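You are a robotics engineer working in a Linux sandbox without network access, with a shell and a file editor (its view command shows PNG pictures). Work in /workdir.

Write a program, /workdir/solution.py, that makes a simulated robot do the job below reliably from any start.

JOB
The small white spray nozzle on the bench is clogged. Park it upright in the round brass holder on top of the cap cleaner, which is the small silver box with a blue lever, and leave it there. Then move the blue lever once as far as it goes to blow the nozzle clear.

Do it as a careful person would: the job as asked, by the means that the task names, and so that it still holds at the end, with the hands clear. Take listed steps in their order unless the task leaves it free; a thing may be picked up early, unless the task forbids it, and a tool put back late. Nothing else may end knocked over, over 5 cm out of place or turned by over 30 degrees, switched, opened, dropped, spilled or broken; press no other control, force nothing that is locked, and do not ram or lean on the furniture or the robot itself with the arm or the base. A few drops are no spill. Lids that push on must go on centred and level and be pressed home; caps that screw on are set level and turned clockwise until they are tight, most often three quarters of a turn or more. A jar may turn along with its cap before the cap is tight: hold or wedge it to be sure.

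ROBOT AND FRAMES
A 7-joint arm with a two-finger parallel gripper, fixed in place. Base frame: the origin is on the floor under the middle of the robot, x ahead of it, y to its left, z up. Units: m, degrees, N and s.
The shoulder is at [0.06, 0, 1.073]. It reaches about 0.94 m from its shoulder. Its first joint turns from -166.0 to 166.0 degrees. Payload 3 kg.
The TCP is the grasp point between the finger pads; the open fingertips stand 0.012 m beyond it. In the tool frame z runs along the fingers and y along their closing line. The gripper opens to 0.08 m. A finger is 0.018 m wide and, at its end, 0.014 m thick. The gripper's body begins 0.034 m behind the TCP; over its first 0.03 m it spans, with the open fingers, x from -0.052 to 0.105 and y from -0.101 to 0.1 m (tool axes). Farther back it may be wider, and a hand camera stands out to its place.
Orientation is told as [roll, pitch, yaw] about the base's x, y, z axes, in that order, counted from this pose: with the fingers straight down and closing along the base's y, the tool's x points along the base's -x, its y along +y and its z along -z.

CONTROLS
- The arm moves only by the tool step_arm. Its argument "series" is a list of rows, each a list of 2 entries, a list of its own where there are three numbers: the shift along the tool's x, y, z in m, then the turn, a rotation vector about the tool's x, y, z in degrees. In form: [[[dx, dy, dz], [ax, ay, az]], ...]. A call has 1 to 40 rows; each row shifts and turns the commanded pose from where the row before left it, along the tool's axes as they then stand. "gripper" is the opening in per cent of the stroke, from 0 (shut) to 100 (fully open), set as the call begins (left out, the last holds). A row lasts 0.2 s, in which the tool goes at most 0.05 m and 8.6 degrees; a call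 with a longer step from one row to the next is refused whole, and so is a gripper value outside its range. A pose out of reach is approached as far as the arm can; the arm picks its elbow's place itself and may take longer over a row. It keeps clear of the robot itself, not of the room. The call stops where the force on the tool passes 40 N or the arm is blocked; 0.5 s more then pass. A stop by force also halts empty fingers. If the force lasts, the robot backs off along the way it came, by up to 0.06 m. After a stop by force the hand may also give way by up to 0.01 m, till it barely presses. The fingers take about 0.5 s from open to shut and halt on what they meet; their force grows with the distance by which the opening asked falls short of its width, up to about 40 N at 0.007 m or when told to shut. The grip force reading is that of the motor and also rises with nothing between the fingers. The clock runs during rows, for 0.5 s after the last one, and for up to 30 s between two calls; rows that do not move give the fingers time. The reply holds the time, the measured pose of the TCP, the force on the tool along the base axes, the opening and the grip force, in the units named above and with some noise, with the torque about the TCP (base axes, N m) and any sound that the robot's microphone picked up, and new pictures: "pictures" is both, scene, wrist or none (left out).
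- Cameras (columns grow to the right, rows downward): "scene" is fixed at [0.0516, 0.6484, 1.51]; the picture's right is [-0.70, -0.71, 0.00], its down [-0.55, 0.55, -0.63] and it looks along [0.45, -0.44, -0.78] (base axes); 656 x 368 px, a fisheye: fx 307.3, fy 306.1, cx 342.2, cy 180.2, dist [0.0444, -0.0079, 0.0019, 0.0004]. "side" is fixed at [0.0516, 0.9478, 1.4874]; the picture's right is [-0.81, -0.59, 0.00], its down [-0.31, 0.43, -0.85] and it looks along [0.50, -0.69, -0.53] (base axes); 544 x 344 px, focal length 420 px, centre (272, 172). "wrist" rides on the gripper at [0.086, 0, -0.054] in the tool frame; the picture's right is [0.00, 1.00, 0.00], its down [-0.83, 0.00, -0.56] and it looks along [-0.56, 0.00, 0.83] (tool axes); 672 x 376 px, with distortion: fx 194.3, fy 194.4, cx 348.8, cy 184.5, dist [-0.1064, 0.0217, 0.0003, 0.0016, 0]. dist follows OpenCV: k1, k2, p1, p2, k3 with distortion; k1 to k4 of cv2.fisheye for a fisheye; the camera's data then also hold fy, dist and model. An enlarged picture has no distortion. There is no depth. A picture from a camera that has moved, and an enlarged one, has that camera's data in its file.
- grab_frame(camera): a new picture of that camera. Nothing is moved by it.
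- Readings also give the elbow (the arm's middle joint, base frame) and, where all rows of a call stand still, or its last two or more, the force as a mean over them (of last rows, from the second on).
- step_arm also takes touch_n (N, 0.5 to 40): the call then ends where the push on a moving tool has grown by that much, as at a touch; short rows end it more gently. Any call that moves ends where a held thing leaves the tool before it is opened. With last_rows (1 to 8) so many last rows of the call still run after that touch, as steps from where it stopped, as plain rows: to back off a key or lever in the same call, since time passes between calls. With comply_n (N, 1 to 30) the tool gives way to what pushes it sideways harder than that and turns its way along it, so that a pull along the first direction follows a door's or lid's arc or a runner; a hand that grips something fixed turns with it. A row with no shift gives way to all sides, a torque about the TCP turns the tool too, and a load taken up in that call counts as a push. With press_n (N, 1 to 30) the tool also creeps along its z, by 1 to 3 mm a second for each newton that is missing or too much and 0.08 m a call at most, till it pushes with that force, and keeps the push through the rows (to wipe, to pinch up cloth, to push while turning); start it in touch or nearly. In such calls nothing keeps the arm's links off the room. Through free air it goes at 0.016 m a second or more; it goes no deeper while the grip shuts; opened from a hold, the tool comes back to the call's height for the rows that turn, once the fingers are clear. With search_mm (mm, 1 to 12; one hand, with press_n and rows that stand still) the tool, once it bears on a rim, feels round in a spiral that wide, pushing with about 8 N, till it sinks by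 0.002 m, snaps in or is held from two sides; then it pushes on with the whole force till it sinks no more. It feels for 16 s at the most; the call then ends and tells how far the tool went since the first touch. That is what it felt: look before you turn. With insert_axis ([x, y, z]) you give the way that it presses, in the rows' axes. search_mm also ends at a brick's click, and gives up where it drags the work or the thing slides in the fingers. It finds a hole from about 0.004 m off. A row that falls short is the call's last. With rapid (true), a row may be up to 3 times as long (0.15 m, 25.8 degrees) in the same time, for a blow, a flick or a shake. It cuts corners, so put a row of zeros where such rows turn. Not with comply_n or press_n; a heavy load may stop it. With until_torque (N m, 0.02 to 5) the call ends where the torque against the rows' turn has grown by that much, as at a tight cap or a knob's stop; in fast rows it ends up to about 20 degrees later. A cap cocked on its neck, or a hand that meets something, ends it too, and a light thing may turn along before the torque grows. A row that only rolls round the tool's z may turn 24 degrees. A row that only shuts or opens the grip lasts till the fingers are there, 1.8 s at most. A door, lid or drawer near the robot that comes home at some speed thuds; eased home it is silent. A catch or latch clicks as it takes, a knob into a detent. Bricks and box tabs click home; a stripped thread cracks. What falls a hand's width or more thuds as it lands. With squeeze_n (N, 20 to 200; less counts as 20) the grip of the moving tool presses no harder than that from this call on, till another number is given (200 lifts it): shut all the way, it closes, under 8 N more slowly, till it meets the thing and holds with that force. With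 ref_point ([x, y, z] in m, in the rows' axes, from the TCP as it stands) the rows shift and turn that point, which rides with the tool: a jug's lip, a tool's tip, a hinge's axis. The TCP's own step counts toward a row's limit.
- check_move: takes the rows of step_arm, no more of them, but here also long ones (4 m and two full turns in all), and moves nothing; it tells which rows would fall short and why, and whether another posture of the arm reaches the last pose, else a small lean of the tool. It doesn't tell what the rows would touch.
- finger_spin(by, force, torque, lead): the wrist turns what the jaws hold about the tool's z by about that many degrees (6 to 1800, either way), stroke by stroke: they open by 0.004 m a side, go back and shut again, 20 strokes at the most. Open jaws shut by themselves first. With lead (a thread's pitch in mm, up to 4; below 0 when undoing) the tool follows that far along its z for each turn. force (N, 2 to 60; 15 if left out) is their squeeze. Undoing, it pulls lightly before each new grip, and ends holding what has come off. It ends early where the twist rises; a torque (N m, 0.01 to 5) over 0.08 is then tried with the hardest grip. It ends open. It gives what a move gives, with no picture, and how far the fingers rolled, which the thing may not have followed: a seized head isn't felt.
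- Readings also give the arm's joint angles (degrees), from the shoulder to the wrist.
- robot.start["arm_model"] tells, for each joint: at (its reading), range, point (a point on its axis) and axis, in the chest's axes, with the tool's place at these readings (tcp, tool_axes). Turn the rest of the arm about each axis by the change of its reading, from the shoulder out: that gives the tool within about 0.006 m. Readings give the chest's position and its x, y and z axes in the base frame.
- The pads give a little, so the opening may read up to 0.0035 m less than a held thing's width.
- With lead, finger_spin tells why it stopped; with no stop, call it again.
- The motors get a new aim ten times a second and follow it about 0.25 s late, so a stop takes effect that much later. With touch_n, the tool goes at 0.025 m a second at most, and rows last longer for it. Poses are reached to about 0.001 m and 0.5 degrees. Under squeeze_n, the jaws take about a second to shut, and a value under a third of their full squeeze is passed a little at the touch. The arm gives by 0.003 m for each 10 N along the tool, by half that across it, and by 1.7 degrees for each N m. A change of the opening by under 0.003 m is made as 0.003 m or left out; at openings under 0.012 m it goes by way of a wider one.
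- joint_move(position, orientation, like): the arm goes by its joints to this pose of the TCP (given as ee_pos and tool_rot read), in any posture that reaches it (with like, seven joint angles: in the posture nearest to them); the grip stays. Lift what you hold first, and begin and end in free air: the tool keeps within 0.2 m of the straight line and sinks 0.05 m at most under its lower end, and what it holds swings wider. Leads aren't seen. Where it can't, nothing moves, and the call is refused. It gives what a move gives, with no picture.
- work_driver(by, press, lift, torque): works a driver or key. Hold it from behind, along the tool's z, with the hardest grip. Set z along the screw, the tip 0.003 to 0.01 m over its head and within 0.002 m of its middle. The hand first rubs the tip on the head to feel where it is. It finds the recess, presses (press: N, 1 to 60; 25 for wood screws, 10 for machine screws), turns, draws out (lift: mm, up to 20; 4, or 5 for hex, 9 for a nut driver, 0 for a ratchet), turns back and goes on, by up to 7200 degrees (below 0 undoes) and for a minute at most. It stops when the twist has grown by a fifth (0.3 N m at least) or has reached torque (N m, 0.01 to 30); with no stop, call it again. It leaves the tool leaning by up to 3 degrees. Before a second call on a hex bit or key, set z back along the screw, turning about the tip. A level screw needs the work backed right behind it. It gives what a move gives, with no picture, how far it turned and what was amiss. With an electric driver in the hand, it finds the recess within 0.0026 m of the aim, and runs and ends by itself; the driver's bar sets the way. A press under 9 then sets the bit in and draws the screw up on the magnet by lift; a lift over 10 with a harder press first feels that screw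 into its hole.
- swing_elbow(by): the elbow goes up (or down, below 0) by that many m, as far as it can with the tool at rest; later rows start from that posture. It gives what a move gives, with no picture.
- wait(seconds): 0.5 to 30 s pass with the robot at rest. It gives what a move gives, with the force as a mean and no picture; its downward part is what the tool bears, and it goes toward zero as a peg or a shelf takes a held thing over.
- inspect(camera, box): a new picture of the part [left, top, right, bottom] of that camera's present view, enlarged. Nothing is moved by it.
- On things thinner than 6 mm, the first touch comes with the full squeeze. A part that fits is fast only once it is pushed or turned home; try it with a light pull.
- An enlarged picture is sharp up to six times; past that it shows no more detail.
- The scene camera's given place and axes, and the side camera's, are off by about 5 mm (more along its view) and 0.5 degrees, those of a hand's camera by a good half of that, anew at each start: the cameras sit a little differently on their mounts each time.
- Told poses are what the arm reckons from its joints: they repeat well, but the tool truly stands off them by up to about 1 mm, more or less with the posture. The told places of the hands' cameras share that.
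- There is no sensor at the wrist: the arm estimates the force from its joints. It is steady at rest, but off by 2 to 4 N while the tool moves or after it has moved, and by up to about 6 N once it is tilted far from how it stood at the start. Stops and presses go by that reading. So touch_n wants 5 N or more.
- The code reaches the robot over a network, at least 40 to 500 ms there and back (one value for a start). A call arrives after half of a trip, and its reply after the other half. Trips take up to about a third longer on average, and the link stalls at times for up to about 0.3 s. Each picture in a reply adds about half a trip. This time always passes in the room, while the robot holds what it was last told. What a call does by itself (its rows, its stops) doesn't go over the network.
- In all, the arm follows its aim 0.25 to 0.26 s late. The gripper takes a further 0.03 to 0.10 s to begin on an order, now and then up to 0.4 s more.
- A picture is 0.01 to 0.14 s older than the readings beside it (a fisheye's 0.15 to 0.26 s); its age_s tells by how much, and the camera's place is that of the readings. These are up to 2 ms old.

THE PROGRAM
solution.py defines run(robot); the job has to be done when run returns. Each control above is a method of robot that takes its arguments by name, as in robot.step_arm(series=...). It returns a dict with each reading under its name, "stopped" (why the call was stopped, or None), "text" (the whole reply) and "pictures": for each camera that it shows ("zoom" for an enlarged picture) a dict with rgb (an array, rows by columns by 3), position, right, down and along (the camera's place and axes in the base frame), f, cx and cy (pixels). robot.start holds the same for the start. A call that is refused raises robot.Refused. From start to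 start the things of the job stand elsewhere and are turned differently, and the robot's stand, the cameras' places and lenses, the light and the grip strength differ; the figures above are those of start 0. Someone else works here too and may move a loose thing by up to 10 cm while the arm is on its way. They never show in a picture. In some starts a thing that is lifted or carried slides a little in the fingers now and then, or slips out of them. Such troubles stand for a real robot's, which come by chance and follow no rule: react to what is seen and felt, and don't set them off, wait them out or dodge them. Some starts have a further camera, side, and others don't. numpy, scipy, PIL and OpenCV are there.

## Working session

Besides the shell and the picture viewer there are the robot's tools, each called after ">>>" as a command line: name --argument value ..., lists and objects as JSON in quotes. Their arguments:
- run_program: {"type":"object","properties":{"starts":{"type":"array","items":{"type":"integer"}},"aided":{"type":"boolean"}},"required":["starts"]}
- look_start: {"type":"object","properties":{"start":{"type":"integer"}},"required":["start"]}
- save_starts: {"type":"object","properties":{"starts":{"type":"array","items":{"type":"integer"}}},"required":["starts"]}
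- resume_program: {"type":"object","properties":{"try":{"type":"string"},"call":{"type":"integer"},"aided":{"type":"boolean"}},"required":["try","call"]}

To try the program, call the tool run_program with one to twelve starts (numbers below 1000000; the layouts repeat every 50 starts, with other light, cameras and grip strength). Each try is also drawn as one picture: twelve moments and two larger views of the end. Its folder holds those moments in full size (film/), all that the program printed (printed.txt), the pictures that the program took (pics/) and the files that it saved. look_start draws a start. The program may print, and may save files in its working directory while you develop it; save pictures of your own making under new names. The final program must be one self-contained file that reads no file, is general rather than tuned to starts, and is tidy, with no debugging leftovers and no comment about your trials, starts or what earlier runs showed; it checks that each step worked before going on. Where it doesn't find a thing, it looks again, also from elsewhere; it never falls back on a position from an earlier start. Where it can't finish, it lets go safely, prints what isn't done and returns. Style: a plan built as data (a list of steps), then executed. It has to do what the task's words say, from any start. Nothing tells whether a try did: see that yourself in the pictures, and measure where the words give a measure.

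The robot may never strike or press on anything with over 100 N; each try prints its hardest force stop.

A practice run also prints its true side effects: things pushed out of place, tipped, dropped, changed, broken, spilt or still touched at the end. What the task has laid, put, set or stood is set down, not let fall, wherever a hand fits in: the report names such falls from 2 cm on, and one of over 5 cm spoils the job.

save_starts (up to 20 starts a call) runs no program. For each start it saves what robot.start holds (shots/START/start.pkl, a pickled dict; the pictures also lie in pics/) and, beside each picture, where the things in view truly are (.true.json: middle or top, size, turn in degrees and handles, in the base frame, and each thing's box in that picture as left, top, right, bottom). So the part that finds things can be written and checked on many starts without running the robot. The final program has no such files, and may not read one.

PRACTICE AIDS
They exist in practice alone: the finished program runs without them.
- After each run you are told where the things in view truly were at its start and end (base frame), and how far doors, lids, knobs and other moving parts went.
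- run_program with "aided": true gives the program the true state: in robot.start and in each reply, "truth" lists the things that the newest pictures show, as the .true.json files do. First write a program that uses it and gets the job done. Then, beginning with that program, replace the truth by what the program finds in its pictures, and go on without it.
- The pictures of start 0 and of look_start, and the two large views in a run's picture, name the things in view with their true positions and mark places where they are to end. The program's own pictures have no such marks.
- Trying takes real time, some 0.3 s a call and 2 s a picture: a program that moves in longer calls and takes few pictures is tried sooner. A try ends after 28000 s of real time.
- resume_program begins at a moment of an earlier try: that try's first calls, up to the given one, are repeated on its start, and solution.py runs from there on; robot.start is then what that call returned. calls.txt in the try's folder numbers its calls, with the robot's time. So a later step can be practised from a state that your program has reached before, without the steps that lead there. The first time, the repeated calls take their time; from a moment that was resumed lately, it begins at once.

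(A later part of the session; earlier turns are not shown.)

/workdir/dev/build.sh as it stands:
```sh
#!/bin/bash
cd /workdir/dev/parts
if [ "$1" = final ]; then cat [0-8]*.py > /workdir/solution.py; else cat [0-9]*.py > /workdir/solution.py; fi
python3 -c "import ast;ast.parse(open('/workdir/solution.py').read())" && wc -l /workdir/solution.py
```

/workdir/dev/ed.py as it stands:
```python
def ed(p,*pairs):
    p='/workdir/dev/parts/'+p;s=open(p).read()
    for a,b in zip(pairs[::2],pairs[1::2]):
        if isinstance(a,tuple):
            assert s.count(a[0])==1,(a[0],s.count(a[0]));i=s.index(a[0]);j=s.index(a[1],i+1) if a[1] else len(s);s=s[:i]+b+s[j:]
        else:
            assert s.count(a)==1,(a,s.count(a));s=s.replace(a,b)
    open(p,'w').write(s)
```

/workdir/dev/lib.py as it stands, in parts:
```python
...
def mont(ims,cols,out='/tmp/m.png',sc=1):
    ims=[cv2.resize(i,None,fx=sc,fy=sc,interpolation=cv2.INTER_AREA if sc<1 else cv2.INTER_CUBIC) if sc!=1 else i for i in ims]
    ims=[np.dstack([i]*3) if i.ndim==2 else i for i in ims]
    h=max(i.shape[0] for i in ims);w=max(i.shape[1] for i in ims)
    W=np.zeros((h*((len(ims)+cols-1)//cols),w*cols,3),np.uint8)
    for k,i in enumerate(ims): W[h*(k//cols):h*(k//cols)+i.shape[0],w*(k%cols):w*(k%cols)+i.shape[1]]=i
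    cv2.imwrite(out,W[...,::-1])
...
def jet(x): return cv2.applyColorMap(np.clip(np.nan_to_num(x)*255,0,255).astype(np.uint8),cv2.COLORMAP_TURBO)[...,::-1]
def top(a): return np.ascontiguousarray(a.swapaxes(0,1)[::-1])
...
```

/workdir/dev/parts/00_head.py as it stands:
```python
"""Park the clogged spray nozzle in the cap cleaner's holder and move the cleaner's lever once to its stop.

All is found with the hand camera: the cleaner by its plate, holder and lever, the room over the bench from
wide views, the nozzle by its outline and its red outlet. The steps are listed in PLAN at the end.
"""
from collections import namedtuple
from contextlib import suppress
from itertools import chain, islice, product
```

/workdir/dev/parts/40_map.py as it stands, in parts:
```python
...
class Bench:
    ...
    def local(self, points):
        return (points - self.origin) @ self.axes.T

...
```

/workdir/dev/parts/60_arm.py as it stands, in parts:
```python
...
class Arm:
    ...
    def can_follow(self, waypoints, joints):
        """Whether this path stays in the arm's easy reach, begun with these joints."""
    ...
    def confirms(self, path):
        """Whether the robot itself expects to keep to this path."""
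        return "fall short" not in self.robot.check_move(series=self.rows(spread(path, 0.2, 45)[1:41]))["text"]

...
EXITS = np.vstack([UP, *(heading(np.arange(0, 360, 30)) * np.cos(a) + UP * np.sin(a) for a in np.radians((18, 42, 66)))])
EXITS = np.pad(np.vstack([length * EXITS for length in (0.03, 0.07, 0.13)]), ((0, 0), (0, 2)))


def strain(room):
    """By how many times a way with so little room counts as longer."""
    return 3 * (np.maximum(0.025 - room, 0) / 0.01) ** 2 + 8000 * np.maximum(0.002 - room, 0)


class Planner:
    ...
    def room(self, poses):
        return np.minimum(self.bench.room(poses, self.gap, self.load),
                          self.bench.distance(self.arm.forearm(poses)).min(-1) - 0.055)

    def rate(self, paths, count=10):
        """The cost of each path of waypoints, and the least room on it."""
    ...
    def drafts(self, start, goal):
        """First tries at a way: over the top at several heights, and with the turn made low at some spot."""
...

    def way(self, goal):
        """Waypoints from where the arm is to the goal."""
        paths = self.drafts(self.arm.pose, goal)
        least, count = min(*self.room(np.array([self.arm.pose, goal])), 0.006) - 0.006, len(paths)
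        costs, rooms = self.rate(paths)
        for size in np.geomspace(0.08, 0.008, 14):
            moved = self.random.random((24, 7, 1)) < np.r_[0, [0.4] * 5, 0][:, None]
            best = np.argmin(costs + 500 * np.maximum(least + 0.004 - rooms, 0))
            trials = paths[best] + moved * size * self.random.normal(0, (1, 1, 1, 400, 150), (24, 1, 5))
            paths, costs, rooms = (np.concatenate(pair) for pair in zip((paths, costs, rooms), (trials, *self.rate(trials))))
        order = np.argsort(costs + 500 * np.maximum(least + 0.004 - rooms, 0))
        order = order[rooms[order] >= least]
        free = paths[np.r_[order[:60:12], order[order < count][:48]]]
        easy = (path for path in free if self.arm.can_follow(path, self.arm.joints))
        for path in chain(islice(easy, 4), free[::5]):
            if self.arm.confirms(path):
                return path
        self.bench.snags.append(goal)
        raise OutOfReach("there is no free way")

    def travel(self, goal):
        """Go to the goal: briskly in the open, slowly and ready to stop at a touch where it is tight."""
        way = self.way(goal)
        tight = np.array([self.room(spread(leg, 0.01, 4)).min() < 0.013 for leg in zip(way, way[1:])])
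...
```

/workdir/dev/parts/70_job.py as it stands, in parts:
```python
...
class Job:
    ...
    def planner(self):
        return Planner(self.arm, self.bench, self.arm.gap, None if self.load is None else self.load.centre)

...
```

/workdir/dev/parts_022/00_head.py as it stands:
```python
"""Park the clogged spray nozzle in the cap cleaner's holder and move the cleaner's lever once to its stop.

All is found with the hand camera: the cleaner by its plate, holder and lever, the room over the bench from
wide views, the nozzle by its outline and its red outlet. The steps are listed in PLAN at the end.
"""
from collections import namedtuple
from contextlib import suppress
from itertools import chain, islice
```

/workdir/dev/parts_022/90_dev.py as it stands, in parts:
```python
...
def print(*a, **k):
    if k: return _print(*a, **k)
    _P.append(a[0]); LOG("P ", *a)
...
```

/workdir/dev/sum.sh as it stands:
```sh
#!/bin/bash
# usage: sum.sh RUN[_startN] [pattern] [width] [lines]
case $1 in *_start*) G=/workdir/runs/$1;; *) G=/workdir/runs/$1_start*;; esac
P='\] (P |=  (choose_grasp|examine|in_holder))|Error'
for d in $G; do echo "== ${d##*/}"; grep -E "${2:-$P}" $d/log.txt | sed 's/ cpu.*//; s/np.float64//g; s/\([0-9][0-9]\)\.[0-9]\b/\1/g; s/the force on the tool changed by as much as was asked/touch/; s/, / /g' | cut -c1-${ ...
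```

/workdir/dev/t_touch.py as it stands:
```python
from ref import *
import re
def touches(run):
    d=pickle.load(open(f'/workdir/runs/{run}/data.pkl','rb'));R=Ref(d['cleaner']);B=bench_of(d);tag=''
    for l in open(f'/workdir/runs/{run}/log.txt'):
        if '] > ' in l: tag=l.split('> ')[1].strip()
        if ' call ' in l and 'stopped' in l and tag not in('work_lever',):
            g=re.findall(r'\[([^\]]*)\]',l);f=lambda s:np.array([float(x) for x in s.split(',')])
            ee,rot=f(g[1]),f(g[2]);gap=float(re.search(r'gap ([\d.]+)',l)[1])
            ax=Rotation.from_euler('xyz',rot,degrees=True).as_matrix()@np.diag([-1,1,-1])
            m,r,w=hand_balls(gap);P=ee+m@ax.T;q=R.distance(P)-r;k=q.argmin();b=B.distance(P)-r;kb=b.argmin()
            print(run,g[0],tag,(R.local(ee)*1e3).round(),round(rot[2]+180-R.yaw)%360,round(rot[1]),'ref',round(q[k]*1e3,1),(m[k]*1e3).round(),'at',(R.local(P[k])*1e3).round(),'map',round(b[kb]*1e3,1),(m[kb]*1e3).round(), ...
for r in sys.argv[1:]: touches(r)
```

```bash
cd /workdir/dev; sed -e 's/\[k::2\]:/:\n    if "134" not in dd: continue/' t_low.py > /tmp/t.py; cat >> /tmp/t.py <<'E'
pl=j.planner(); D=pl.drafts(j.arm.pose,g); c,r=pl.rate(D); o=np.argsort(c)[:6]
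for i in o: print(i,c[i].round(2),r[i].round(4),np.round(j.bench.local(D[i][:,:3])*1e3).astype(int).tolist(), j.arm.can_follow(D[i],j.arm.joints))
print(pl.rate(w[None]),j.arm.pose,np.degrees(j.arm.joints))
h=(j.bench.filled*np.arange(1,55)).max(-1)
mont([cv2.resize(top(jet(h/54)),None,fx=3,fy=3,interpolation=cv2.INTER_NEAREST)],1)
E
python3 /tmp/t.py 0 | cut -c1-220
```

```text
start134 [-114, -215] 45 [32, 52, 37, 122, 109, 109, 97] -> [32, 32, 180, 246, 180, 97, 97] rows 30 high 28 room 8 0.4s
141 1.71 0.0121 [[-114, -215, 32], [-92, -220, 52], [-1, -157, 40], [-1, -157, 40], [-4, -92, 107], [-7, -28, 107], [0, 0, 97]] False
92 1.75 0.0121 [[-114, -215, 32], [-114, -215, 32], [-1, -157, 40], [-1, -157, 40], [-1, -79, 97], [0, 0, 97], [0, 0, 97]] False
140 1.99 0.0121 [[-114, -215, 32], [-92, -220, 52], [27, -184, 40], [27, -184, 40], [10, -106, 107], [-7, -28, 107], [0, 0, 97]] False
91 2.06 0.0121 [[-114, -215, 32], [-114, -215, 32], [27, -184, 40], [27, -184, 40], [14, -92, 97], [0, 0, 97], [0, 0, 97]] False
84 2.15 0.0121 [[-114, -215, 32], [-114, -215, 32], [0, -213, 40], [0, -213, 40], [0, -107, 97], [0, 0, 97], [0, 0, 97]] False
133 2.2 0.0121 [[-114, -215, 32], [-92, -220, 52], [0, -213, 40], [0, -213, 40], [-4, -121, 107], [-7, -28, 107], [0, 0, 97]] False
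(array([9.7017]), array([0.0082])) [  0.1698   0.5052   0.9124 404.9729  35.2004] [ 25.2  10.1  50.8 140.8 -90.1  23.5 -68.4]
```

```bash
cd /workdir/dev; python3 - <<'E'
from ed import ed
ed('60_arm.py',('''    def way(self, goal):''','''        self.bench.snags.append(goal)'''),'''    def way(self, goal):
        """Waypoints from where the arm is to the goal: the best draft that the arm can follow, improved by trial."""
        least = min(*self.room(np.array([self.arm.pose, goal])), 0.006) - 0.006

        def ranked(paths):
            costs, rooms = self.rate(paths)
            return sorted(map(Way, costs + 500 * np.maximum(least + 0.004 - rooms, 0), rooms, paths), key=lambda way: way.cost)

        def is_easy(way):
            return self.arm.can_follow(way.path, self.arm.joints)

        drafts = ranked(self.drafts(self.arm.pose, goal))
        easy = list(islice(filter(is_easy, drafts), 3))
        improved = (easy or drafts)[:1]
        for size in np.geomspace(0.08, 0.008, 18):
            moved = self.random.random((24, 7, 1)) < np.r_[0, [0.4] * 5, 0][:, None]
            trials = ranked(improved[0].path + moved * size * self.random.normal(0, (1, 1, 1, 400, 150), (24, 1, 5)))
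            better = [way for way in trials[:4] if way.cost < improved[0].cost]
            improved[:0] = islice(filter(is_easy, better) if easy else better, 1)
        for way in improved[::4] + easy + drafts[::8]:
            if way.room >= least and self.arm.confirms(way.path):
                return way.path
''','''def strain(room):''','''Way = namedtuple("Way", "cost room path")


def strain(room):''','''((0, 0), (0, 2)))


Way''','''((0, 0), (0, 2)))

Way''')
ed('00_head.py','chain, islice','islice')
E
export OMP_NUM_THREADS=1 OPENBLAS_NUM_THREADS=1; (python3 t_low.py 0 & python3 t_low.py 1; wait) 2>&1 | sed 's/, / /g' | sort
```

```text
start100 [254 -4] -10 [32 39 49 182 129 107 97] -> [32 42 49 85 70 100 97] rows 30 high 19 room 12 0.6s
start103 [165 -57] 15 [32 52 52 90 113 113 97] -> [32 52 40 41 54 103 97] rows 22 high 7 room 11 0.6s
start105 [-102 -71] -225 [31 37 37 123 106 106 97] -> [31 39 46 39 97 109 97] rows 44 high 10 room 12 1.7s
start105 [-77 -123] -135 [32 52 64 124 103 103 98] -> [32 53 69 80 94 113 97] rows 23 high 20 room 12 1.3s
start106 [104 -142] 0 [32 63 75 107 115 113 97] -> [32 42 40 43 72 106 97] rows 17 high 9 room 11 0.4s
start107 [-357 -138] -21 [31 91 161 158 111 109 97] -> [31 35 151 118 107 97 97] rows 28 high 25 room 8 0.6s
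start108 [149 -34] -256 [33 72 111 223 116 119 97] -> [32 53 42 41 98 97 97] rows 53 high 12 room 12 0.5s
start109 [-300 -241] -10 [31 87 134 161 120 118 97] -> [31 43 55 38 57 86 97] rows 29 high 7 room 9 0.6s
start112 [-40 -169] 40 [32 52 52 67 117 117 97] -> [32 43 42 84 104 104 97] rows 13 high 8 room 12 0.5s
start114 [-371 -201] 30 [31 57 180 206 109 106 97] -> [31 41 135 158 69 102 97] rows 34 high 31 room 11 0.7s
start115 [128 -116] 4 [32 49 79 98 106 113 97] -> [32 41 41 41 68 106 97] rows 18 high 8 room 12 0.5s
start117 [113 -190] 0 [32 40 69 95 120 120 97] -> [32 52 40 51 93 103 97] rows 18 high 8 room 11 0.5s
start125 [-61 -142] -125 [32 49 49 77 113 113 97] -> [32 51 48 80 102 102 97] rows 22 high 16 room 13 0.5s
start127 [208 -64] 0 [32 71 109 144 114 107 98] -> [32 49 40 40 40 107 98] rows 25 high 7 room 11 0.5s
start132 [105 -68] -211 [32 48 140 196 103 106 97] -> [32 38 47 42 52 106 97] rows 50 high 8 room 12 0.6s
start134 [-114 -215] 45 [32 52 37 122 109 109 97] -> [32 39 44 67 115 100 97] rows 20 high 12 room 12 0.7s
start135 [-165 -198] 55 [31 50 48 151 80 108 97] -> [31 40 40 40 95 101 97] rows 24 high 8 room 13 0.5s
start136 [-123 -91] -226 [32 42 45 148 102 102 97] -> [32 40 44 56 63 100 97] rows 46 high 9 room 13 0.6s
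```

```bash
cd /workdir; dev/build.sh
```

```text
1594 /workdir/solution.py
```

>>> run_program --starts '[136,186,164,157,155,178,179,183,184,159,182,158]'

```text
start 136: the program ran to its end; ended at 203 s after 88 calls; force stops 0; side effects: none; picture: runs/023_start136/film.png
truly, at the start (base frame, m): clogged nozzle middle [0.181, 0.597, 0.887], turned -28.0 degrees; cap cleaner spigot top [0.332, 0.573, 0.944], turned -135.0 degrees; cap cleaner air lever middle [0.377, 0.538, 0.977], turned to -0.0 degrees (shut 0.0, open 35.0); ink bottle cap middle [0.064, 0.615, 1.021], turned -45.0 degrees; ink bottle cap middle [0.007, 0.672, 1.021], turned -45.0 degrees; ink bottle middle [0.064, 0.615, 0.947], turned -45.0 degrees; ink bottle middle [0.007, 0.672, 0.947], turned -45.0 degrees; stirring stick middle [-0.138, 0.81, 0.988], turned -45.0 degrees
truly, at the end (base frame, m): clogged nozzle middle [0.332, 0.573, 0.951], turned 175.0 degrees; cap cleaner spigot top [0.332, 0.573, 0.944], turned -135.0 degrees; cap cleaner air lever middle [0.377, 0.538, 0.977], turned to -0.0 degrees (shut 0.0, open 35.0); ink bottle cap middle [0.064, 0.615, 1.021], turned -45.0 degrees; ink bottle middle [0.064, 0.615, 0.947], turned -45.0 degrees; clogged caps dish middle [0.335, 0.372, 0.888], turned -45.0 degrees; ink bottle cap middle [0.007, 0.672, 1.021], turned -45.0 degrees; ink mixer cup middle [0.191, 0.771, 0.975], slid to -0.0 (shut 0.0, open 0.005); ink bottle middle [0.007, 0.672, 0.947], turned -45.0 degrees; ink mixer switch middle [0.107, 0.729, 0.906], turned to -0.0 degrees (shut 0.0, open 50.0)
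truly, parts that move: cap cleaner air lever turns from 0 (shut) to 35 (open) degrees: -0 at the start, -0 to 35 on the way, -0 at the end; ink mixer cup slides from 0 (shut) to 5 (open) mm: -0 at the start, -0 to -0 on the way, -0 at the end; compressor switch turns from 0 (shut) to 50 (open) degrees: -0 at the start, -0 to -0 on the way, -0 at the end; compressor drain valve turns from 0 (shut) to 90 (open) degrees: 0 at the start, 0 to 0 on the way, 0 at the end; ink mixer switch turns from 0 (shut) to 50 (open) degrees: -0 at the start, -0 to -0 on the way, -0 at the end
203.0 0 s been moved once to its stop.

start 186: the program ran to its end; ended at 227 s after 105 calls; force stops 0; side effects: none; picture: runs/023_start186/film.png
truly, at the start (base frame, m): clogged nozzle middle [0.181, 0.597, 0.887], turned -28.0 degrees; cap cleaner spigot top [0.332, 0.573, 0.944], turned -135.0 degrees; cap cleaner air lever middle [0.377, 0.538, 0.977], turned to -0.0 degrees (shut 0.0, open 35.0); clogged caps dish middle [0.335, 0.372, 0.888], turned -45.0 degrees; ink bottle cap middle [0.064, 0.615, 1.021], turned -45.0 degrees; ink bottle middle [0.064, 0.615, 0.947], turned -45.0 degrees; ink bottle cap middle [0.007, 0.672, 1.021], turned -45.0 degrees
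truly, at the end (base frame, m): clogged nozzle middle [0.332, 0.573, 0.951], turned 163.0 degrees; cap cleaner spigot top [0.332, 0.573, 0.944], turned -135.0 degrees; cap cleaner air lever middle [0.377, 0.538, 0.977], turned to -0.0 degrees (shut 0.0, open 35.0); ink bottle cap middle [0.064, 0.615, 1.021], turned -45.0 degrees; ink bottle middle [0.064, 0.615, 0.947], turned -45.0 degrees; ink bottle cap middle [0.007, 0.672, 1.021], turned -45.0 degrees; clogged caps dish middle [0.335, 0.372, 0.888], turned -45.0 degrees; ink mixer cup middle [0.191, 0.771, 0.975], slid to -0.0 (shut 0.0, open 0.005); ink bottle middle [0.007, 0.672, 0.947], turned -45.0 degrees; ink mixer switch middle [0.107, 0.729, 0.906], turned to -0.0 degrees (shut 0.0, open 50.0)
truly, parts that move: cap cleaner air lever turns from 0 (shut) to 35 (open) degrees: -0 at the start, -0 to 35 on the way, -0 at the end; ink mixer cup slides from 0 (shut) to 5 (open) mm: -0 at the start, -0 to -0 on the way, -0 at the end; ink mixer switch turns from 0 (shut) to 50 (open) degrees: -0 at the start, -0 to -0 on the way, -0 at the end; compressor switch turns from 0 (shut) to 50 (open) degrees: -0 at the start, -0 to -0 on the way, -0 at the end; compressor drain valve turns from 0 (shut) to 90 (open) degrees: 0 at the start, 0 to 0 on the way, 0 at the end; right aerosol bench drawer slides from 0 (shut) to 360 (open) mm: 0 at the start, 0 to 0 on the way, 0 at the end
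226.8 1 s been moved once to its stop.

start 164: the program ran to its end; ended at 253 s after 132 calls; force stops 0; side effects: none; picture: runs/023_start164/film.png
truly, at the start (base frame, m): clogged nozzle middle [0.395, 0.444, 0.887], turned -58.0 degrees; cap cleaner spigot top [0.59, 0.07, 0.944], turned -180.0 degrees; cap cleaner air lever middle [0.597, 0.014, 0.977], turned to -0.0 degrees (shut 0.0, open 35.0); ink bottle cap middle [0.43, 0.29, 1.021], turned -90.0 degrees; clogged caps dish middle [0.45, -0.039, 0.888], turned -90.0 degrees; ink bottle middle [0.43, 0.29, 0.947], turned -90.0 degrees; ink bottle cap middle [0.43, 0.37, 1.021], turned -90.0 degrees
truly, at the end (base frame, m): clogged nozzle middle [0.59, 0.07, 0.951], turned 87.0 degrees; cap cleaner spigot top [0.59, 0.07, 0.944], turned -180.0 degrees; cap cleaner air lever middle [0.597, 0.014, 0.977], turned to -0.0 degrees (shut 0.0, open 35.0); ink bottle cap middle [0.43, 0.29, 1.021], turned -90.0 degrees; clogged caps dish middle [0.45, -0.039, 0.888], turned -90.0 degrees; ink bottle middle [0.43, 0.29, 0.947], turned -90.0 degrees; ink bottle cap middle [0.43, 0.37, 1.021], turned -90.0 degrees; ink mixer cup middle [0.63, 0.31, 0.975], slid to -0.0 (shut 0.0, open 0.005); ink bottle middle [0.43, 0.37, 0.947], turned -90.0 degrees; ink mixer switch middle [0.541, 0.34, 0.906], turned to -0.0 degrees (shut 0.0, open 50.0)
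truly, parts that move: cap cleaner air lever turns from 0 (shut) to 35 (open) degrees: -0 at the start, -0 to 35 on the way, -0 at the end; ink mixer cup slides from 0 (shut) to 5 (open) mm: -0 at the start, -0 to -0 on the way, -0 at the end; ink mixer switch turns from 0 (shut) to 50 (open) degrees: -0 at the start, -0 to -0 on the way, -0 at the end; compressor switch turns from 0 (shut) to 50 (open) degrees: -0 at the start, -0 to -0 on the way, -0 at the end; compressor drain valve turns from 0 (shut) to 90 (open) degrees: 0 at the start, 0 to 0 on the way, 0 at the end; black tint pump slides from 0 (shut) to 13 (open) mm: -0 at the start, -0 to -0 on the way, -0 at the end; blue tint pump slides from 0 (shut) to 13 (open) mm: -0 at the start, -0 to -0 on the way, -0 at the end; yellow tint pump slides from 0 (shut) to 13 (open) mm: -0 at the start, -0 to -0 on the way, -0 at the end
253.1 1 s been moved once to its stop.

start 157: the program ran to its end; ended at 277 s after 150 calls; force stops 0; side effects: none; picture: runs/023_start157/film.png
truly, at the start (base frame, m): clogged nozzle middle [0.013, 0.672, 0.887], turned -28.0 degrees; cap cleaner spigot top [0.368, 0.537, 0.944], turned -135.0 degrees; cap cleaner air lever middle [0.412, 0.503, 0.977], turned to -0.0 degrees (shut 0.0, open 35.0); ink bottle cap middle [0.099, 0.58, 1.021], turned -45.0 degrees; ink bottle cap middle [0.042, 0.636, 1.021], turned -45.0 degrees; ink bottle middle [0.099, 0.58, 0.947], turned -45.0 degrees; ink mixer cup middle [0.226, 0.735, 0.975], slid to -0.0 (shut 0.0, open 0.005); ink bottle middle [0.042, 0.636, 0.947], turned -45.0 degrees; ink mixer switch middle [0.142, 0.694, 0.906], turned to -0.0 degrees (shut 0.0, open 50.0); black tint pump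 middle [0.127, 0.94, 1.224], slid to -0.0 (shut 0.0, open 0.013); clogged caps dish middle [0.349, 0.358, 0.888], turned -45.0 degrees
truly, at the end (base frame, m): clogged nozzle middle [0.367, 0.539, 0.951], turned -25.0 degrees; cap cleaner spigot top [0.368, 0.537, 0.944], turned -135.0 degrees; cap cleaner air lever middle [0.412, 0.503, 0.977], turned to -0.0 degrees (shut 0.0, open 35.0); ink bottle cap middle [0.099, 0.58, 1.021], turned -45.0 degrees; clogged caps dish middle [0.349, 0.358, 0.888], turned -45.0 degrees; ink bottle middle [0.099, 0.58, 0.947], turned -45.0 degrees; ink bottle cap middle [0.042, 0.636, 1.021], turned -45.0 degrees; ink mixer cup middle [0.226, 0.735, 0.975], slid to -0.0 (shut 0.0, open 0.005); ink bottle middle [0.042, 0.636, 0.947], turned -45.0 degrees; ink mixer switch middle [0.142, 0.694, 0.906], turned to -0.0 degrees (shut 0.0, open 50.0)
truly, parts that move: cap cleaner air lever turns from 0 (shut) to 35 (open) degrees: -0 at the start, -0 to 35 on the way, -0 at the end; ink mixer cup slides from 0 (shut) to 5 (open) mm: -0 at the start, -0 to -0 on the way, -0 at the end; ink mixer switch turns from 0 (shut) to 50 (open) degrees: -0 at the start, -0 to -0 on the way, -0 at the end; black tint pump slides from 0 (shut) to 13 (open) mm: -0 at the start, -0 to -0 on the way, -0 at the end; compressor switch turns from 0 (shut) to 50 (open) degrees: -0 at the start, -0 to -0 on the way, -0 at the end; compressor drain valve turns from 0 (shut) to 90 (open) degrees: 0 at the start, 0 to 0 on the way, 0 at the end; blue tint pump slides from 0 (shut) to 13 (open) mm: -0 at the start, -0 to -0 on the way, -0 at the end; yellow tint pump slides from 0 (shut) to 13 (open) mm: -0 at the start, -0 to -0 on the way, -0 at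 the end
277.1 1 s been moved once to its stop.

start 155: the program ran to its end; ended at 223 s after 133 calls; force stops 0; side effects: none; picture: runs/023_start155/film.png
truly, at the start (base frame, m): clogged nozzle middle [0.242, 0.624, 0.887], turned 160.0 degrees; cap cleaner spigot top [0.33, 0.59, 0.944], turned -90.0 degrees; cap cleaner air lever middle [0.386, 0.597, 0.977], turned to -0.0 degrees (shut 0.0, open 35.0); ink bottle cap middle [0.11, 0.43, 1.021], turned 0.0 degrees; ink bottle cap middle [0.03, 0.43, 1.021], turned 0.0 degrees; ink bottle middle [0.11, 0.43, 0.947], turned 0.0 degrees; ink bottle middle [0.03, 0.43, 0.947], turned 0.0 degrees; ink mixer cup middle [0.09, 0.63, 0.975], slid to -0.0 (shut 0.0, open 0.005); ink mixer switch middle [0.06, 0.541, 0.906], turned to -0.0 degrees (shut 0.0, open 50.0)
truly, at the end (base frame, m): clogged nozzle middle [0.329, 0.589, 0.951], turned 151.0 degrees; cap cleaner spigot top [0.33, 0.59, 0.944], turned -90.0 degrees; cap cleaner air lever middle [0.386, 0.597, 0.977], turned to -0.0 degrees (shut 0.0, open 35.0); ink bottle cap middle [0.11, 0.43, 1.021], turned 0.0 degrees; ink bottle middle [0.11, 0.43, 0.947], turned 0.0 degrees; ink bottle cap middle [0.03, 0.43, 1.021], turned 0.0 degrees; ink mixer cup middle [0.09, 0.63, 0.975], slid to -0.0 (shut 0.0, open 0.005); ink bottle middle [0.03, 0.43, 0.947], turned 0.0 degrees; ink mixer switch middle [0.06, 0.541, 0.906], turned to -0.0 degrees (shut 0.0, open 50.0); clogged caps dish middle [0.635, 0.45, 0.888], turned 0.0 degrees
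truly, parts that move: cap cleaner air lever turns from 0 (shut) to 35 (open) degrees: -0 at the start, -0 to 35 on the way, -0 at the end; ink mixer cup slides from 0 (shut) to 5 (open) mm: -0 at the start, -0 to -0 on the way, -0 at the end; ink mixer switch turns from 0 (shut) to 50 (open) degrees: -0 at the start, -0 to -0 on the way, -0 at the end; compressor switch turns from 0 (shut) to 50 (open) degrees: -0 at the start, -0 to -0 on the way, -0 at the end; compressor drain valve turns from 0 (shut) to 90 (open) degrees: 0 at the start, 0 to 0 on the way, 0 at the end; black tint pump slides from 0 (shut) to 13 (open) mm: -0 at the start, -0 to -0 on the way, -0 at the end; right aerosol bench drawer slides from 0 (shut) to 360 (open) mm: 0 at the start, 0 to 0 on the way, 0 at the end
223.3 1 s been moved once to its stop.

start 178: the program ran to its end; ended at 340 s after 153 calls; force stops 0; side effects: none; picture: runs/023_start178/film.png
truly, at the start (base frame, m): clogged nozzle middle [0.379, -0.708, 0.887], turned -47.0 degrees; cap cleaner spigot top [0.37, -0.59, 0.944], turned 90.0 degrees; cap cleaner air lever middle [0.314, -0.597, 0.977], turned to -0.0 degrees (shut 0.0, open 35.0); compressor switch middle [-0.08, -0.676, 1.059], turned to -0.0 degrees (shut 0.0, open 50.0); compressor drain valve middle [-0.1, -0.633, 0.949], turned to 0.0 degrees (shut 0.0, open 90.0); clogged caps dish middle [0.17, -0.531, 0.888], turned -180.0 degrees
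truly, at the end (base frame, m): clogged nozzle middle [0.371, -0.589, 0.951], turned -25.0 degrees; cap cleaner spigot top [0.37, -0.59, 0.944], turned 90.0 degrees; cap cleaner air lever middle [0.314, -0.597, 0.977], turned to -0.0 degrees (shut 0.0, open 35.0); ink bottle cap middle [0.59, -0.43, 1.021], turned -180.0 degrees; ink bottle middle [0.59, -0.43, 0.947], turned -180.0 degrees; ink bottle cap middle [0.67, -0.43, 1.021], turned 180.0 degrees; ink mixer cup middle [0.61, -0.63, 0.975], slid to -0.0 (shut 0.0, open 0.005); clogged caps dish middle [0.17, -0.531, 0.888], turned -180.0 degrees; ink bottle middle [0.67, -0.43, 0.947], turned 180.0 degrees; ink mixer switch middle [0.64, -0.541, 0.906], turned to -0.0 degrees (shut 0.0, open 50.0)
truly, parts that move: cap cleaner air lever turns from 0 (shut) to 35 (open) degrees: -0 at the start, -0 to 35 on the way, -0 at the end; compressor switch turns from 0 (shut) to 50 (open) degrees: -0 at the start, -0 to -0 on the way, -0 at the end; compressor drain valve turns from 0 (shut) to 90 (open) degrees: 0 at the start, 0 to 0 on the way, 0 at the end; ink mixer cup slides from 0 (shut) to 5 (open) mm: -0 at the start, -0 to -0 on the way, -0 at the end; ink mixer switch turns from 0 (shut) to 50 (open) degrees: -0 at the start, -0 to -0 on the way, -0 at the end; black tint pump slides from 0 (shut) to 13 (open) mm: -0 at the start, -0 to -0 on the way, -0 at the end; blue tint pump slides from 0 (shut) to 13 (open) mm: -0 at the start, -0 to -0 on the way, -0 at the end
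339.7 1 s been moved once to its stop.

start 179: the program ran to its end; ended at 225 s after 128 calls; force stops 0; side effects: none; picture: runs/023_start179/film.png
truly, at the start (base frame, m): clogged nozzle middle [0.11, 0.692, 0.887], turned -76.0 degrees; cap cleaner spigot top [0.368, 0.537, 0.944], turned -135.0 degrees; cap cleaner air lever middle [0.412, 0.503, 0.977], turned to -0.0 degrees (shut 0.0, open 35.0); clogged caps dish middle [0.38, 0.327, 0.888], turned -45.0 degrees; compressor switch middle [0.747, 0.28, 1.059], turned to -0.0 degrees (shut 0.0, open 50.0)
truly, at the end (base frame, m): clogged nozzle middle [0.367, 0.537, 0.951], turned -57.0 degrees; cap cleaner spigot top [0.368, 0.537, 0.944], turned -135.0 degrees; cap cleaner air lever middle [0.412, 0.503, 0.977], turned to -0.0 degrees (shut 0.0, open 35.0); ink bottle cap middle [0.099, 0.58, 1.021], turned -45.0 degrees; ink bottle middle [0.099, 0.58, 0.947], turned -45.0 degrees; ink bottle cap middle [0.042, 0.636, 1.021], turned -45.0 degrees; clogged caps dish middle [0.38, 0.327, 0.888], turned -45.0 degrees; ink mixer cup middle [0.226, 0.735, 0.975], slid to -0.0 (shut 0.0, open 0.005); ink bottle middle [0.042, 0.636, 0.947], turned -45.0 degrees; ink mixer switch middle [0.142, 0.694, 0.906], turned to -0.0 degrees (shut 0.0, open 50.0)
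truly, parts that move: cap cleaner air lever turns from 0 (shut) to 35 (open) degrees: -0 at the start, -0 to 35 on the way, -0 at the end; compressor switch turns from 0 (shut) to 50 (open) degrees: -0 at the start, -0 to -0 on the way, -0 at the end; ink mixer cup slides from 0 (shut) to 5 (open) mm: -0 at the start, -0 to -0 on the way, -0 at the end; ink mixer switch turns from 0 (shut) to 50 (open) degrees: -0 at the start, -0 to -0 on the way, -0 at the end; compressor drain valve turns from 0 (shut) to 90 (open) degrees: 0 at the start, 0 to 0 on the way, 0 at the end; black tint pump slides from 0 (shut) to 13 (open) mm: -0 at the start, -0 to -0 on the way, -0 at the end; blue tint pump slides from 0 (shut) to 13 (open) mm: -0 at the start, -0 to -0 on the way, -0 at the end; yellow tint pump slides from 0 (shut) to 13 (open) mm: -0 at the start, -0 to -0 on the way, -0 at the end
225.1 0 s been moved once to its stop.

start 183: the program ran to its end; ended at 164 s after 87 calls; force stops 0; side effects: none; picture: runs/023_start183/film.png
truly, at the start (base frame, m): clogged nozzle middle [0.143, 0.537, 0.887], turned 166.0 degrees; cap cleaner spigot top [0.403, 0.573, 0.944], turned -135.0 degrees; cap cleaner air lever middle [0.448, 0.538, 0.977], turned to -0.0 degrees (shut 0.0, open 35.0); ink bottle cap middle [0.134, 0.615, 1.021], turned -45.0 degrees; ink bottle cap middle [0.078, 0.672, 1.021], turned -45.0 degrees; ink bottle middle [0.134, 0.615, 0.947], turned -45.0 degrees; ink bottle middle [0.078, 0.672, 0.947], turned -45.0 degrees
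truly, at the end (base frame, m): clogged nozzle middle [0.403, 0.574, 0.951], turned 127.0 degrees; cap cleaner spigot top [0.403, 0.573, 0.944], turned -135.0 degrees; cap cleaner air lever middle [0.448, 0.538, 0.977], turned to -0.0 degrees (shut 0.0, open 35.0); ink bottle cap middle [0.134, 0.615, 1.021], turned -45.0 degrees; ink bottle middle [0.134, 0.615, 0.947], turned -45.0 degrees; ink bottle cap middle [0.078, 0.672, 1.021], turned -45.0 degrees; clogged caps dish middle [0.413, 0.365, 0.888], turned -45.0 degrees; ink mixer cup middle [0.262, 0.771, 0.975], slid to -0.0 (shut 0.0, open 0.005); ink bottle middle [0.078, 0.672, 0.947], turned -45.0 degrees; ink mixer switch middle [0.178, 0.729, 0.906], turned to -0.0 degrees (shut 0.0, open 50.0)
truly, parts that move: cap cleaner air lever turns from 0 (shut) to 35 (open) degrees: -0 at the start, -0 to 35 on the way, -0 at the end; ink mixer cup slides from 0 (shut) to 5 (open) mm: -0 at the start, -0 to -0 on the way, -0 at the end; ink mixer switch turns from 0 (shut) to 50 (open) degrees: -0 at the start, -0 to -0 on the way, -0 at the end; compressor switch turns from 0 (shut) to 50 (open) degrees: -0 at the start, -0 to -0 on the way, -0 at the end; compressor drain valve turns from 0 (shut) to 90 (open) degrees: 0 at the start, 0 to 0 on the way, 0 at the end; black tint pump slides from 0 (shut) to 13 (open) mm: -0 at the start, -0 to -0 on the way, -0 at the end; blue tint pump slides from 0 (shut) to 13 (open) mm: -0 at the start, -0 to -0 on the way, -0 at the end; right aerosol bench drawer slides from 0 (shut) to 360 (open) mm: 0 at the start, 0 to 0 on the way, 0 at the end
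163.5 0 s been moved once to its stop.

start 184: the program ran to its end; ended at 167 s after 84 calls; force stops 0; side effects: none; picture: runs/023_start184/film.png
truly, at the start (base frame, m): clogged nozzle middle [0.169, 0.506, 0.887], turned 10.0 degrees; cap cleaner spigot top [0.403, 0.573, 0.944], turned -135.0 degrees; cap cleaner air lever middle [0.448, 0.538, 0.977], turned to -0.0 degrees (shut 0.0, open 35.0); ink bottle cap middle [0.134, 0.615, 1.021], turned -45.0 degrees; ink bottle cap middle [0.078, 0.672, 1.021], turned -45.0 degrees; ink bottle middle [0.134, 0.615, 0.947], turned -45.0 degrees; ink bottle middle [0.078, 0.672, 0.947], turned -45.0 degrees
truly, at the end (base frame, m): clogged nozzle middle [0.403, 0.573, 0.951], turned -30.0 degrees; cap cleaner spigot top [0.403, 0.573, 0.944], turned -135.0 degrees; cap cleaner air lever middle [0.448, 0.538, 0.977], turned to -0.0 degrees (shut 0.0, open 35.0); ink bottle cap middle [0.134, 0.615, 1.021], turned -45.0 degrees; ink bottle middle [0.134, 0.615, 0.947], turned -45.0 degrees; ink bottle cap middle [0.078, 0.672, 1.021], turned -45.0 degrees; ink mixer cup middle [0.262, 0.771, 0.975], slid to -0.0 (shut 0.0, open 0.005); ink bottle middle [0.078, 0.672, 0.947], turned -45.0 degrees; ink mixer switch middle [0.178, 0.729, 0.906], turned to -0.0 degrees (shut 0.0, open 50.0)
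truly, parts that move: cap cleaner air lever turns from 0 (shut) to 35 (open) degrees: -0 at the start, -0 to 35 on the way, -0 at the end; ink mixer cup slides from 0 (shut) to 5 (open) mm: -0 at the start, -0 to -0 on the way, -0 at the end; ink mixer switch turns from 0 (shut) to 50 (open) degrees: -0 at the start, -0 to -0 on the way, -0 at the end; compressor switch turns from 0 (shut) to 50 (open) degrees: -0 at the start, -0 to -0 on the way, -0 at the end; compressor drain valve turns from 0 (shut) to 90 (open) degrees: 0 at the start, 0 to 0 on the way, 0 at the end; black tint pump slides from 0 (shut) to 13 (open) mm: -0 at the start, -0 to -0 on the way, -0 at the end; right aerosol bench drawer slides from 0 (shut) to 360 (open) mm: 0 at the start, 0 to 0 on the way, 0 at the end
167.0 0 s been moved once to its stop.

start 159: the program ran to its end; ended at 179 s after 92 calls; force stops 0; side effects: none; picture: runs/023_start159/film.png
truly, at the start (base frame, m): clogged nozzle middle [0.476, 0.49, 0.887], turned -28.0 degrees; cap cleaner spigot top [0.69, 0.17, 0.944], turned -180.0 degrees; cap cleaner air lever middle [0.697, 0.114, 0.977], turned to -0.0 degrees (shut 0.0, open 35.0); ink bottle cap middle [0.53, 0.39, 1.021], turned -90.0 degrees; ink bottle cap middle [0.53, 0.47, 1.021], turned -90.0 degrees; ink bottle middle [0.53, 0.39, 0.947], turned -90.0 degrees; ink bottle middle [0.53, 0.47, 0.947], turned -90.0 degrees
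truly, at the end (base frame, m): clogged nozzle middle [0.69, 0.17, 0.951], turned -80.0 degrees; cap cleaner spigot top [0.69, 0.17, 0.944], turned -180.0 degrees; cap cleaner air lever middle [0.697, 0.114, 0.977], turned to -0.0 degrees (shut 0.0, open 35.0); ink bottle cap middle [0.53, 0.39, 1.021], turned -90.0 degrees; clogged caps dish middle [0.55, 0.049, 0.888], turned -90.0 degrees; ink bottle middle [0.53, 0.39, 0.947], turned -90.0 degrees; ink bottle cap middle [0.53, 0.47, 1.021], turned -90.0 degrees; ink mixer cup middle [0.73, 0.41, 0.975], slid to -0.0 (shut 0.0, open 0.005); ink bottle middle [0.53, 0.47, 0.947], turned -90.0 degrees; ink mixer switch middle [0.641, 0.44, 0.906], turned to -0.0 degrees (shut 0.0, open 50.0)
truly, parts that move: cap cleaner air lever turns from 0 (shut) to 35 (open) degrees: -0 at the start, -0 to 35 on the way, -0 at the end; ink mixer cup slides from 0 (shut) to 5 (open) mm: -0 at the start, -0 to -0 on the way, -0 at the end; ink mixer switch turns from 0 (shut) to 50 (open) degrees: -0 at the start, -0 to -0 on the way, -0 at the end; compressor switch turns from 0 (shut) to 50 (open) degrees: -0 at the start, -0 to -0 on the way, -0 at the end; compressor drain valve turns from 0 (shut) to 90 (open) degrees: 0 at the start, 0 to 0 on the way, 0 at the end; black tint pump slides from 0 (shut) to 13 (open) mm: -0 at the start, -0 to -0 on the way, -0 at the end; blue tint pump slides from 0 (shut) to 13 (open) mm: -0 at the start, -0 to -0 on the way, -0 at the end; right aerosol bench drawer slides from 0 (shut) to 360 (open) mm: 0 at the start, 0 to 0 on the way, 0 at the end
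178.6 0 s been moved once to its stop.

start 182: the program ran to its end; ended at 178 s after 85 calls; force stops 0; side effects: none; picture: runs/023_start182/film.png
truly, at the start (base frame, m): clogged nozzle middle [0.393, 0.414, 0.887], turned -84.0 degrees; cap cleaner spigot top [0.368, 0.537, 0.944], turned -135.0 degrees; cap cleaner air lever middle [0.412, 0.503, 0.977], turned to -0.0 degrees (shut 0.0, open 35.0); ink bottle cap middle [0.099, 0.58, 1.021], turned -45.0 degrees; ink bottle cap middle [0.042, 0.636, 1.021], turned -45.0 degrees; ink bottle middle [0.099, 0.58, 0.947], turned -45.0 degrees; ink bottle middle [0.042, 0.636, 0.947], turned -45.0 degrees; ink mixer switch middle [0.142, 0.694, 0.906], turned to -0.0 degrees (shut 0.0, open 50.0); ink mixer cup middle [0.226, 0.735, 0.975], slid to -0.0 (shut 0.0, open 0.005); stirring stick middle [-0.103, 0.774, 0.988], turned -45.0 degrees; stirring stick middle [-0.067, 0.81, 0.988], turned -45.0 degrees
truly, at the end (base frame, m): clogged nozzle middle [0.367, 0.538, 0.951], turned 147.0 degrees; cap cleaner spigot top [0.368, 0.537, 0.944], turned -135.0 degrees; cap cleaner air lever middle [0.412, 0.503, 0.977], turned to -0.0 degrees (shut 0.0, open 35.0); ink bottle cap middle [0.099, 0.58, 1.021], turned -45.0 degrees; ink bottle middle [0.099, 0.58, 0.947], turned -45.0 degrees; ink bottle cap middle [0.042, 0.636, 1.021], turned -45.0 degrees; clogged caps dish middle [0.376, 0.263, 0.888], turned -45.0 degrees; ink mixer cup middle [0.226, 0.735, 0.975], slid to -0.0 (shut 0.0, open 0.005); ink bottle middle [0.042, 0.636, 0.947], turned -45.0 degrees; ink mixer switch middle [0.142, 0.694, 0.906], turned to -0.0 degrees (shut 0.0, open 50.0)
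truly, parts that move: cap cleaner air lever turns from 0 (shut) to 35 (open) degrees: -0 at the start, -0 to 35 on the way, -0 at the end; ink mixer switch turns from 0 (shut) to 50 (open) degrees: -0 at the start, -0 to -0 on the way, -0 at the end; ink mixer cup slides from 0 (shut) to 5 (open) mm: -0 at the start, -0 to -0 on the way, -0 at the end; compressor switch turns from 0 (shut) to 50 (open) degrees: -0 at the start, -0 to -0 on the way, -0 at the end; compressor drain valve turns from 0 (shut) to 90 (open) degrees: 0 at the start, 0 to 0 on the way, 0 at the end; black tint pump slides from 0 (shut) to 13 (open) mm: -0 at the start, -0 to -0 on the way, -0 at the end; blue tint pump slides from 0 (shut) to 13 (open) mm: -0 at the start, -0 to -0 on the way, -0 at the end; yellow tint pump slides from 0 (shut) to 13 (open) mm: -0 at the start, -0 to -0 on the way, -0 at the end
177.7 0 s been moved once to its stop.

start 158: the program ran to its end; ended at 200 s after 113 calls; force stops 0; side effects: none; picture: runs/023_start158/film.png
truly, at the start (base frame, m): clogged nozzle middle [0.422, 0.383, 0.887], turned 27.0 degrees; cap cleaner spigot top [0.368, 0.537, 0.944], turned -135.0 degrees; cap cleaner air lever middle [0.412, 0.503, 0.977], turned to -0.0 degrees (shut 0.0, open 35.0); ink bottle cap middle [0.099, 0.58, 1.021], turned -45.0 degrees; ink bottle middle [0.099, 0.58, 0.947], turned -45.0 degrees; ink bottle cap middle [0.042, 0.636, 1.021], turned -45.0 degrees
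truly, at the end (base frame, m): clogged nozzle middle [0.368, 0.537, 0.951], turned 17.0 degrees; cap cleaner spigot top [0.368, 0.537, 0.944], turned -135.0 degrees; cap cleaner air lever middle [0.412, 0.503, 0.977], turned to -0.0 degrees (shut 0.0, open 35.0); ink bottle cap middle [0.099, 0.58, 1.021], turned -45.0 degrees; ink bottle middle [0.099, 0.58, 0.947], turned -45.0 degrees; ink bottle cap middle [0.042, 0.636, 1.021], turned -45.0 degrees; ink mixer cup middle [0.226, 0.735, 0.975], slid to -0.0 (shut 0.0, open 0.005); ink bottle middle [0.042, 0.636, 0.947], turned -45.0 degrees; ink mixer switch middle [0.142, 0.694, 0.906], turned to -0.0 degrees (shut 0.0, open 50.0)
truly, parts that move: cap cleaner air lever turns from 0 (shut) to 35 (open) degrees: -0 at the start, -0 to 35 on the way, -0 at the end; ink mixer cup slides from 0 (shut) to 5 (open) mm: -0 at the start, -0 to -0 on the way, -0 at the end; ink mixer switch turns from 0 (shut) to 50 (open) degrees: -0 at the start, -0 to -0 on the way, -0 at the end; compressor switch turns from 0 (shut) to 50 (open) degrees: -0 at the start, -0 to -0 on the way, -0 at the end; compressor drain valve turns from 0 (shut) to 90 (open) degrees: 0 at the start, 0 to 0 on the way, 0 at the end; right aerosol bench drawer slides from 0 (shut) to 360 (open) mm: 0 at the start, 0 to 0 on the way, 0 at the end
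199.5 1 s been moved once to its stop.
```

```bash
cd /workdir; dev/sum.sh 023 '\] P  (Could|Not)|Error|chk' 150 8; python3 dev/t_touch.py 023 2>&1 | tail -15 | cut -c1-200
```

```text
== 023_start136
== 023_start155
[  89] P  Could not stand the nozzle where it can be taken: the nozzle slipped out of the fingers.
== 023_start157
[ 176] P  Could not park the nozzle in the holder: the nozzle slipped out of the fingers.
== 023_start158
[  77] P  Could not pick up the nozzle: the nozzle is no longer where it was.
== 023_start159
== 023_start164
[ 118] P  Could not pick up the nozzle: the nozzle is no longer where it was.
== 023_start178
[ 240] P  Could not park the nozzle in the holder: the nozzle slipped out of the fingers.
== 023_start179
== 023_start182
== 023_start183
== 023_start184
== 023_start186
[ 113] P  Could not park the nozzle in the holder: the nozzle slipped out of the fingers.
Traceback (most recent call last):
  File "/workdir/dev/t_touch.py", line 13, in <module>
    for r in sys.argv[1:]: touches(r)
                           ~~~~~~~^^^
  File "/workdir/dev/t_touch.py", line 4, in touches
    d=pickle.load(open(f'/workdir/runs/{run}/data.pkl','rb'));R=Ref(d['cleaner']);B=bench_of(d);tag=''
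                  ~~~~^^^^^^^^^^^^^^^^^^^^^^^^^^^^^^^^^^^^^^
FileNotFoundError: [Errno 2] No such file or directory: '/workdir/runs/023/data.pkl'
```

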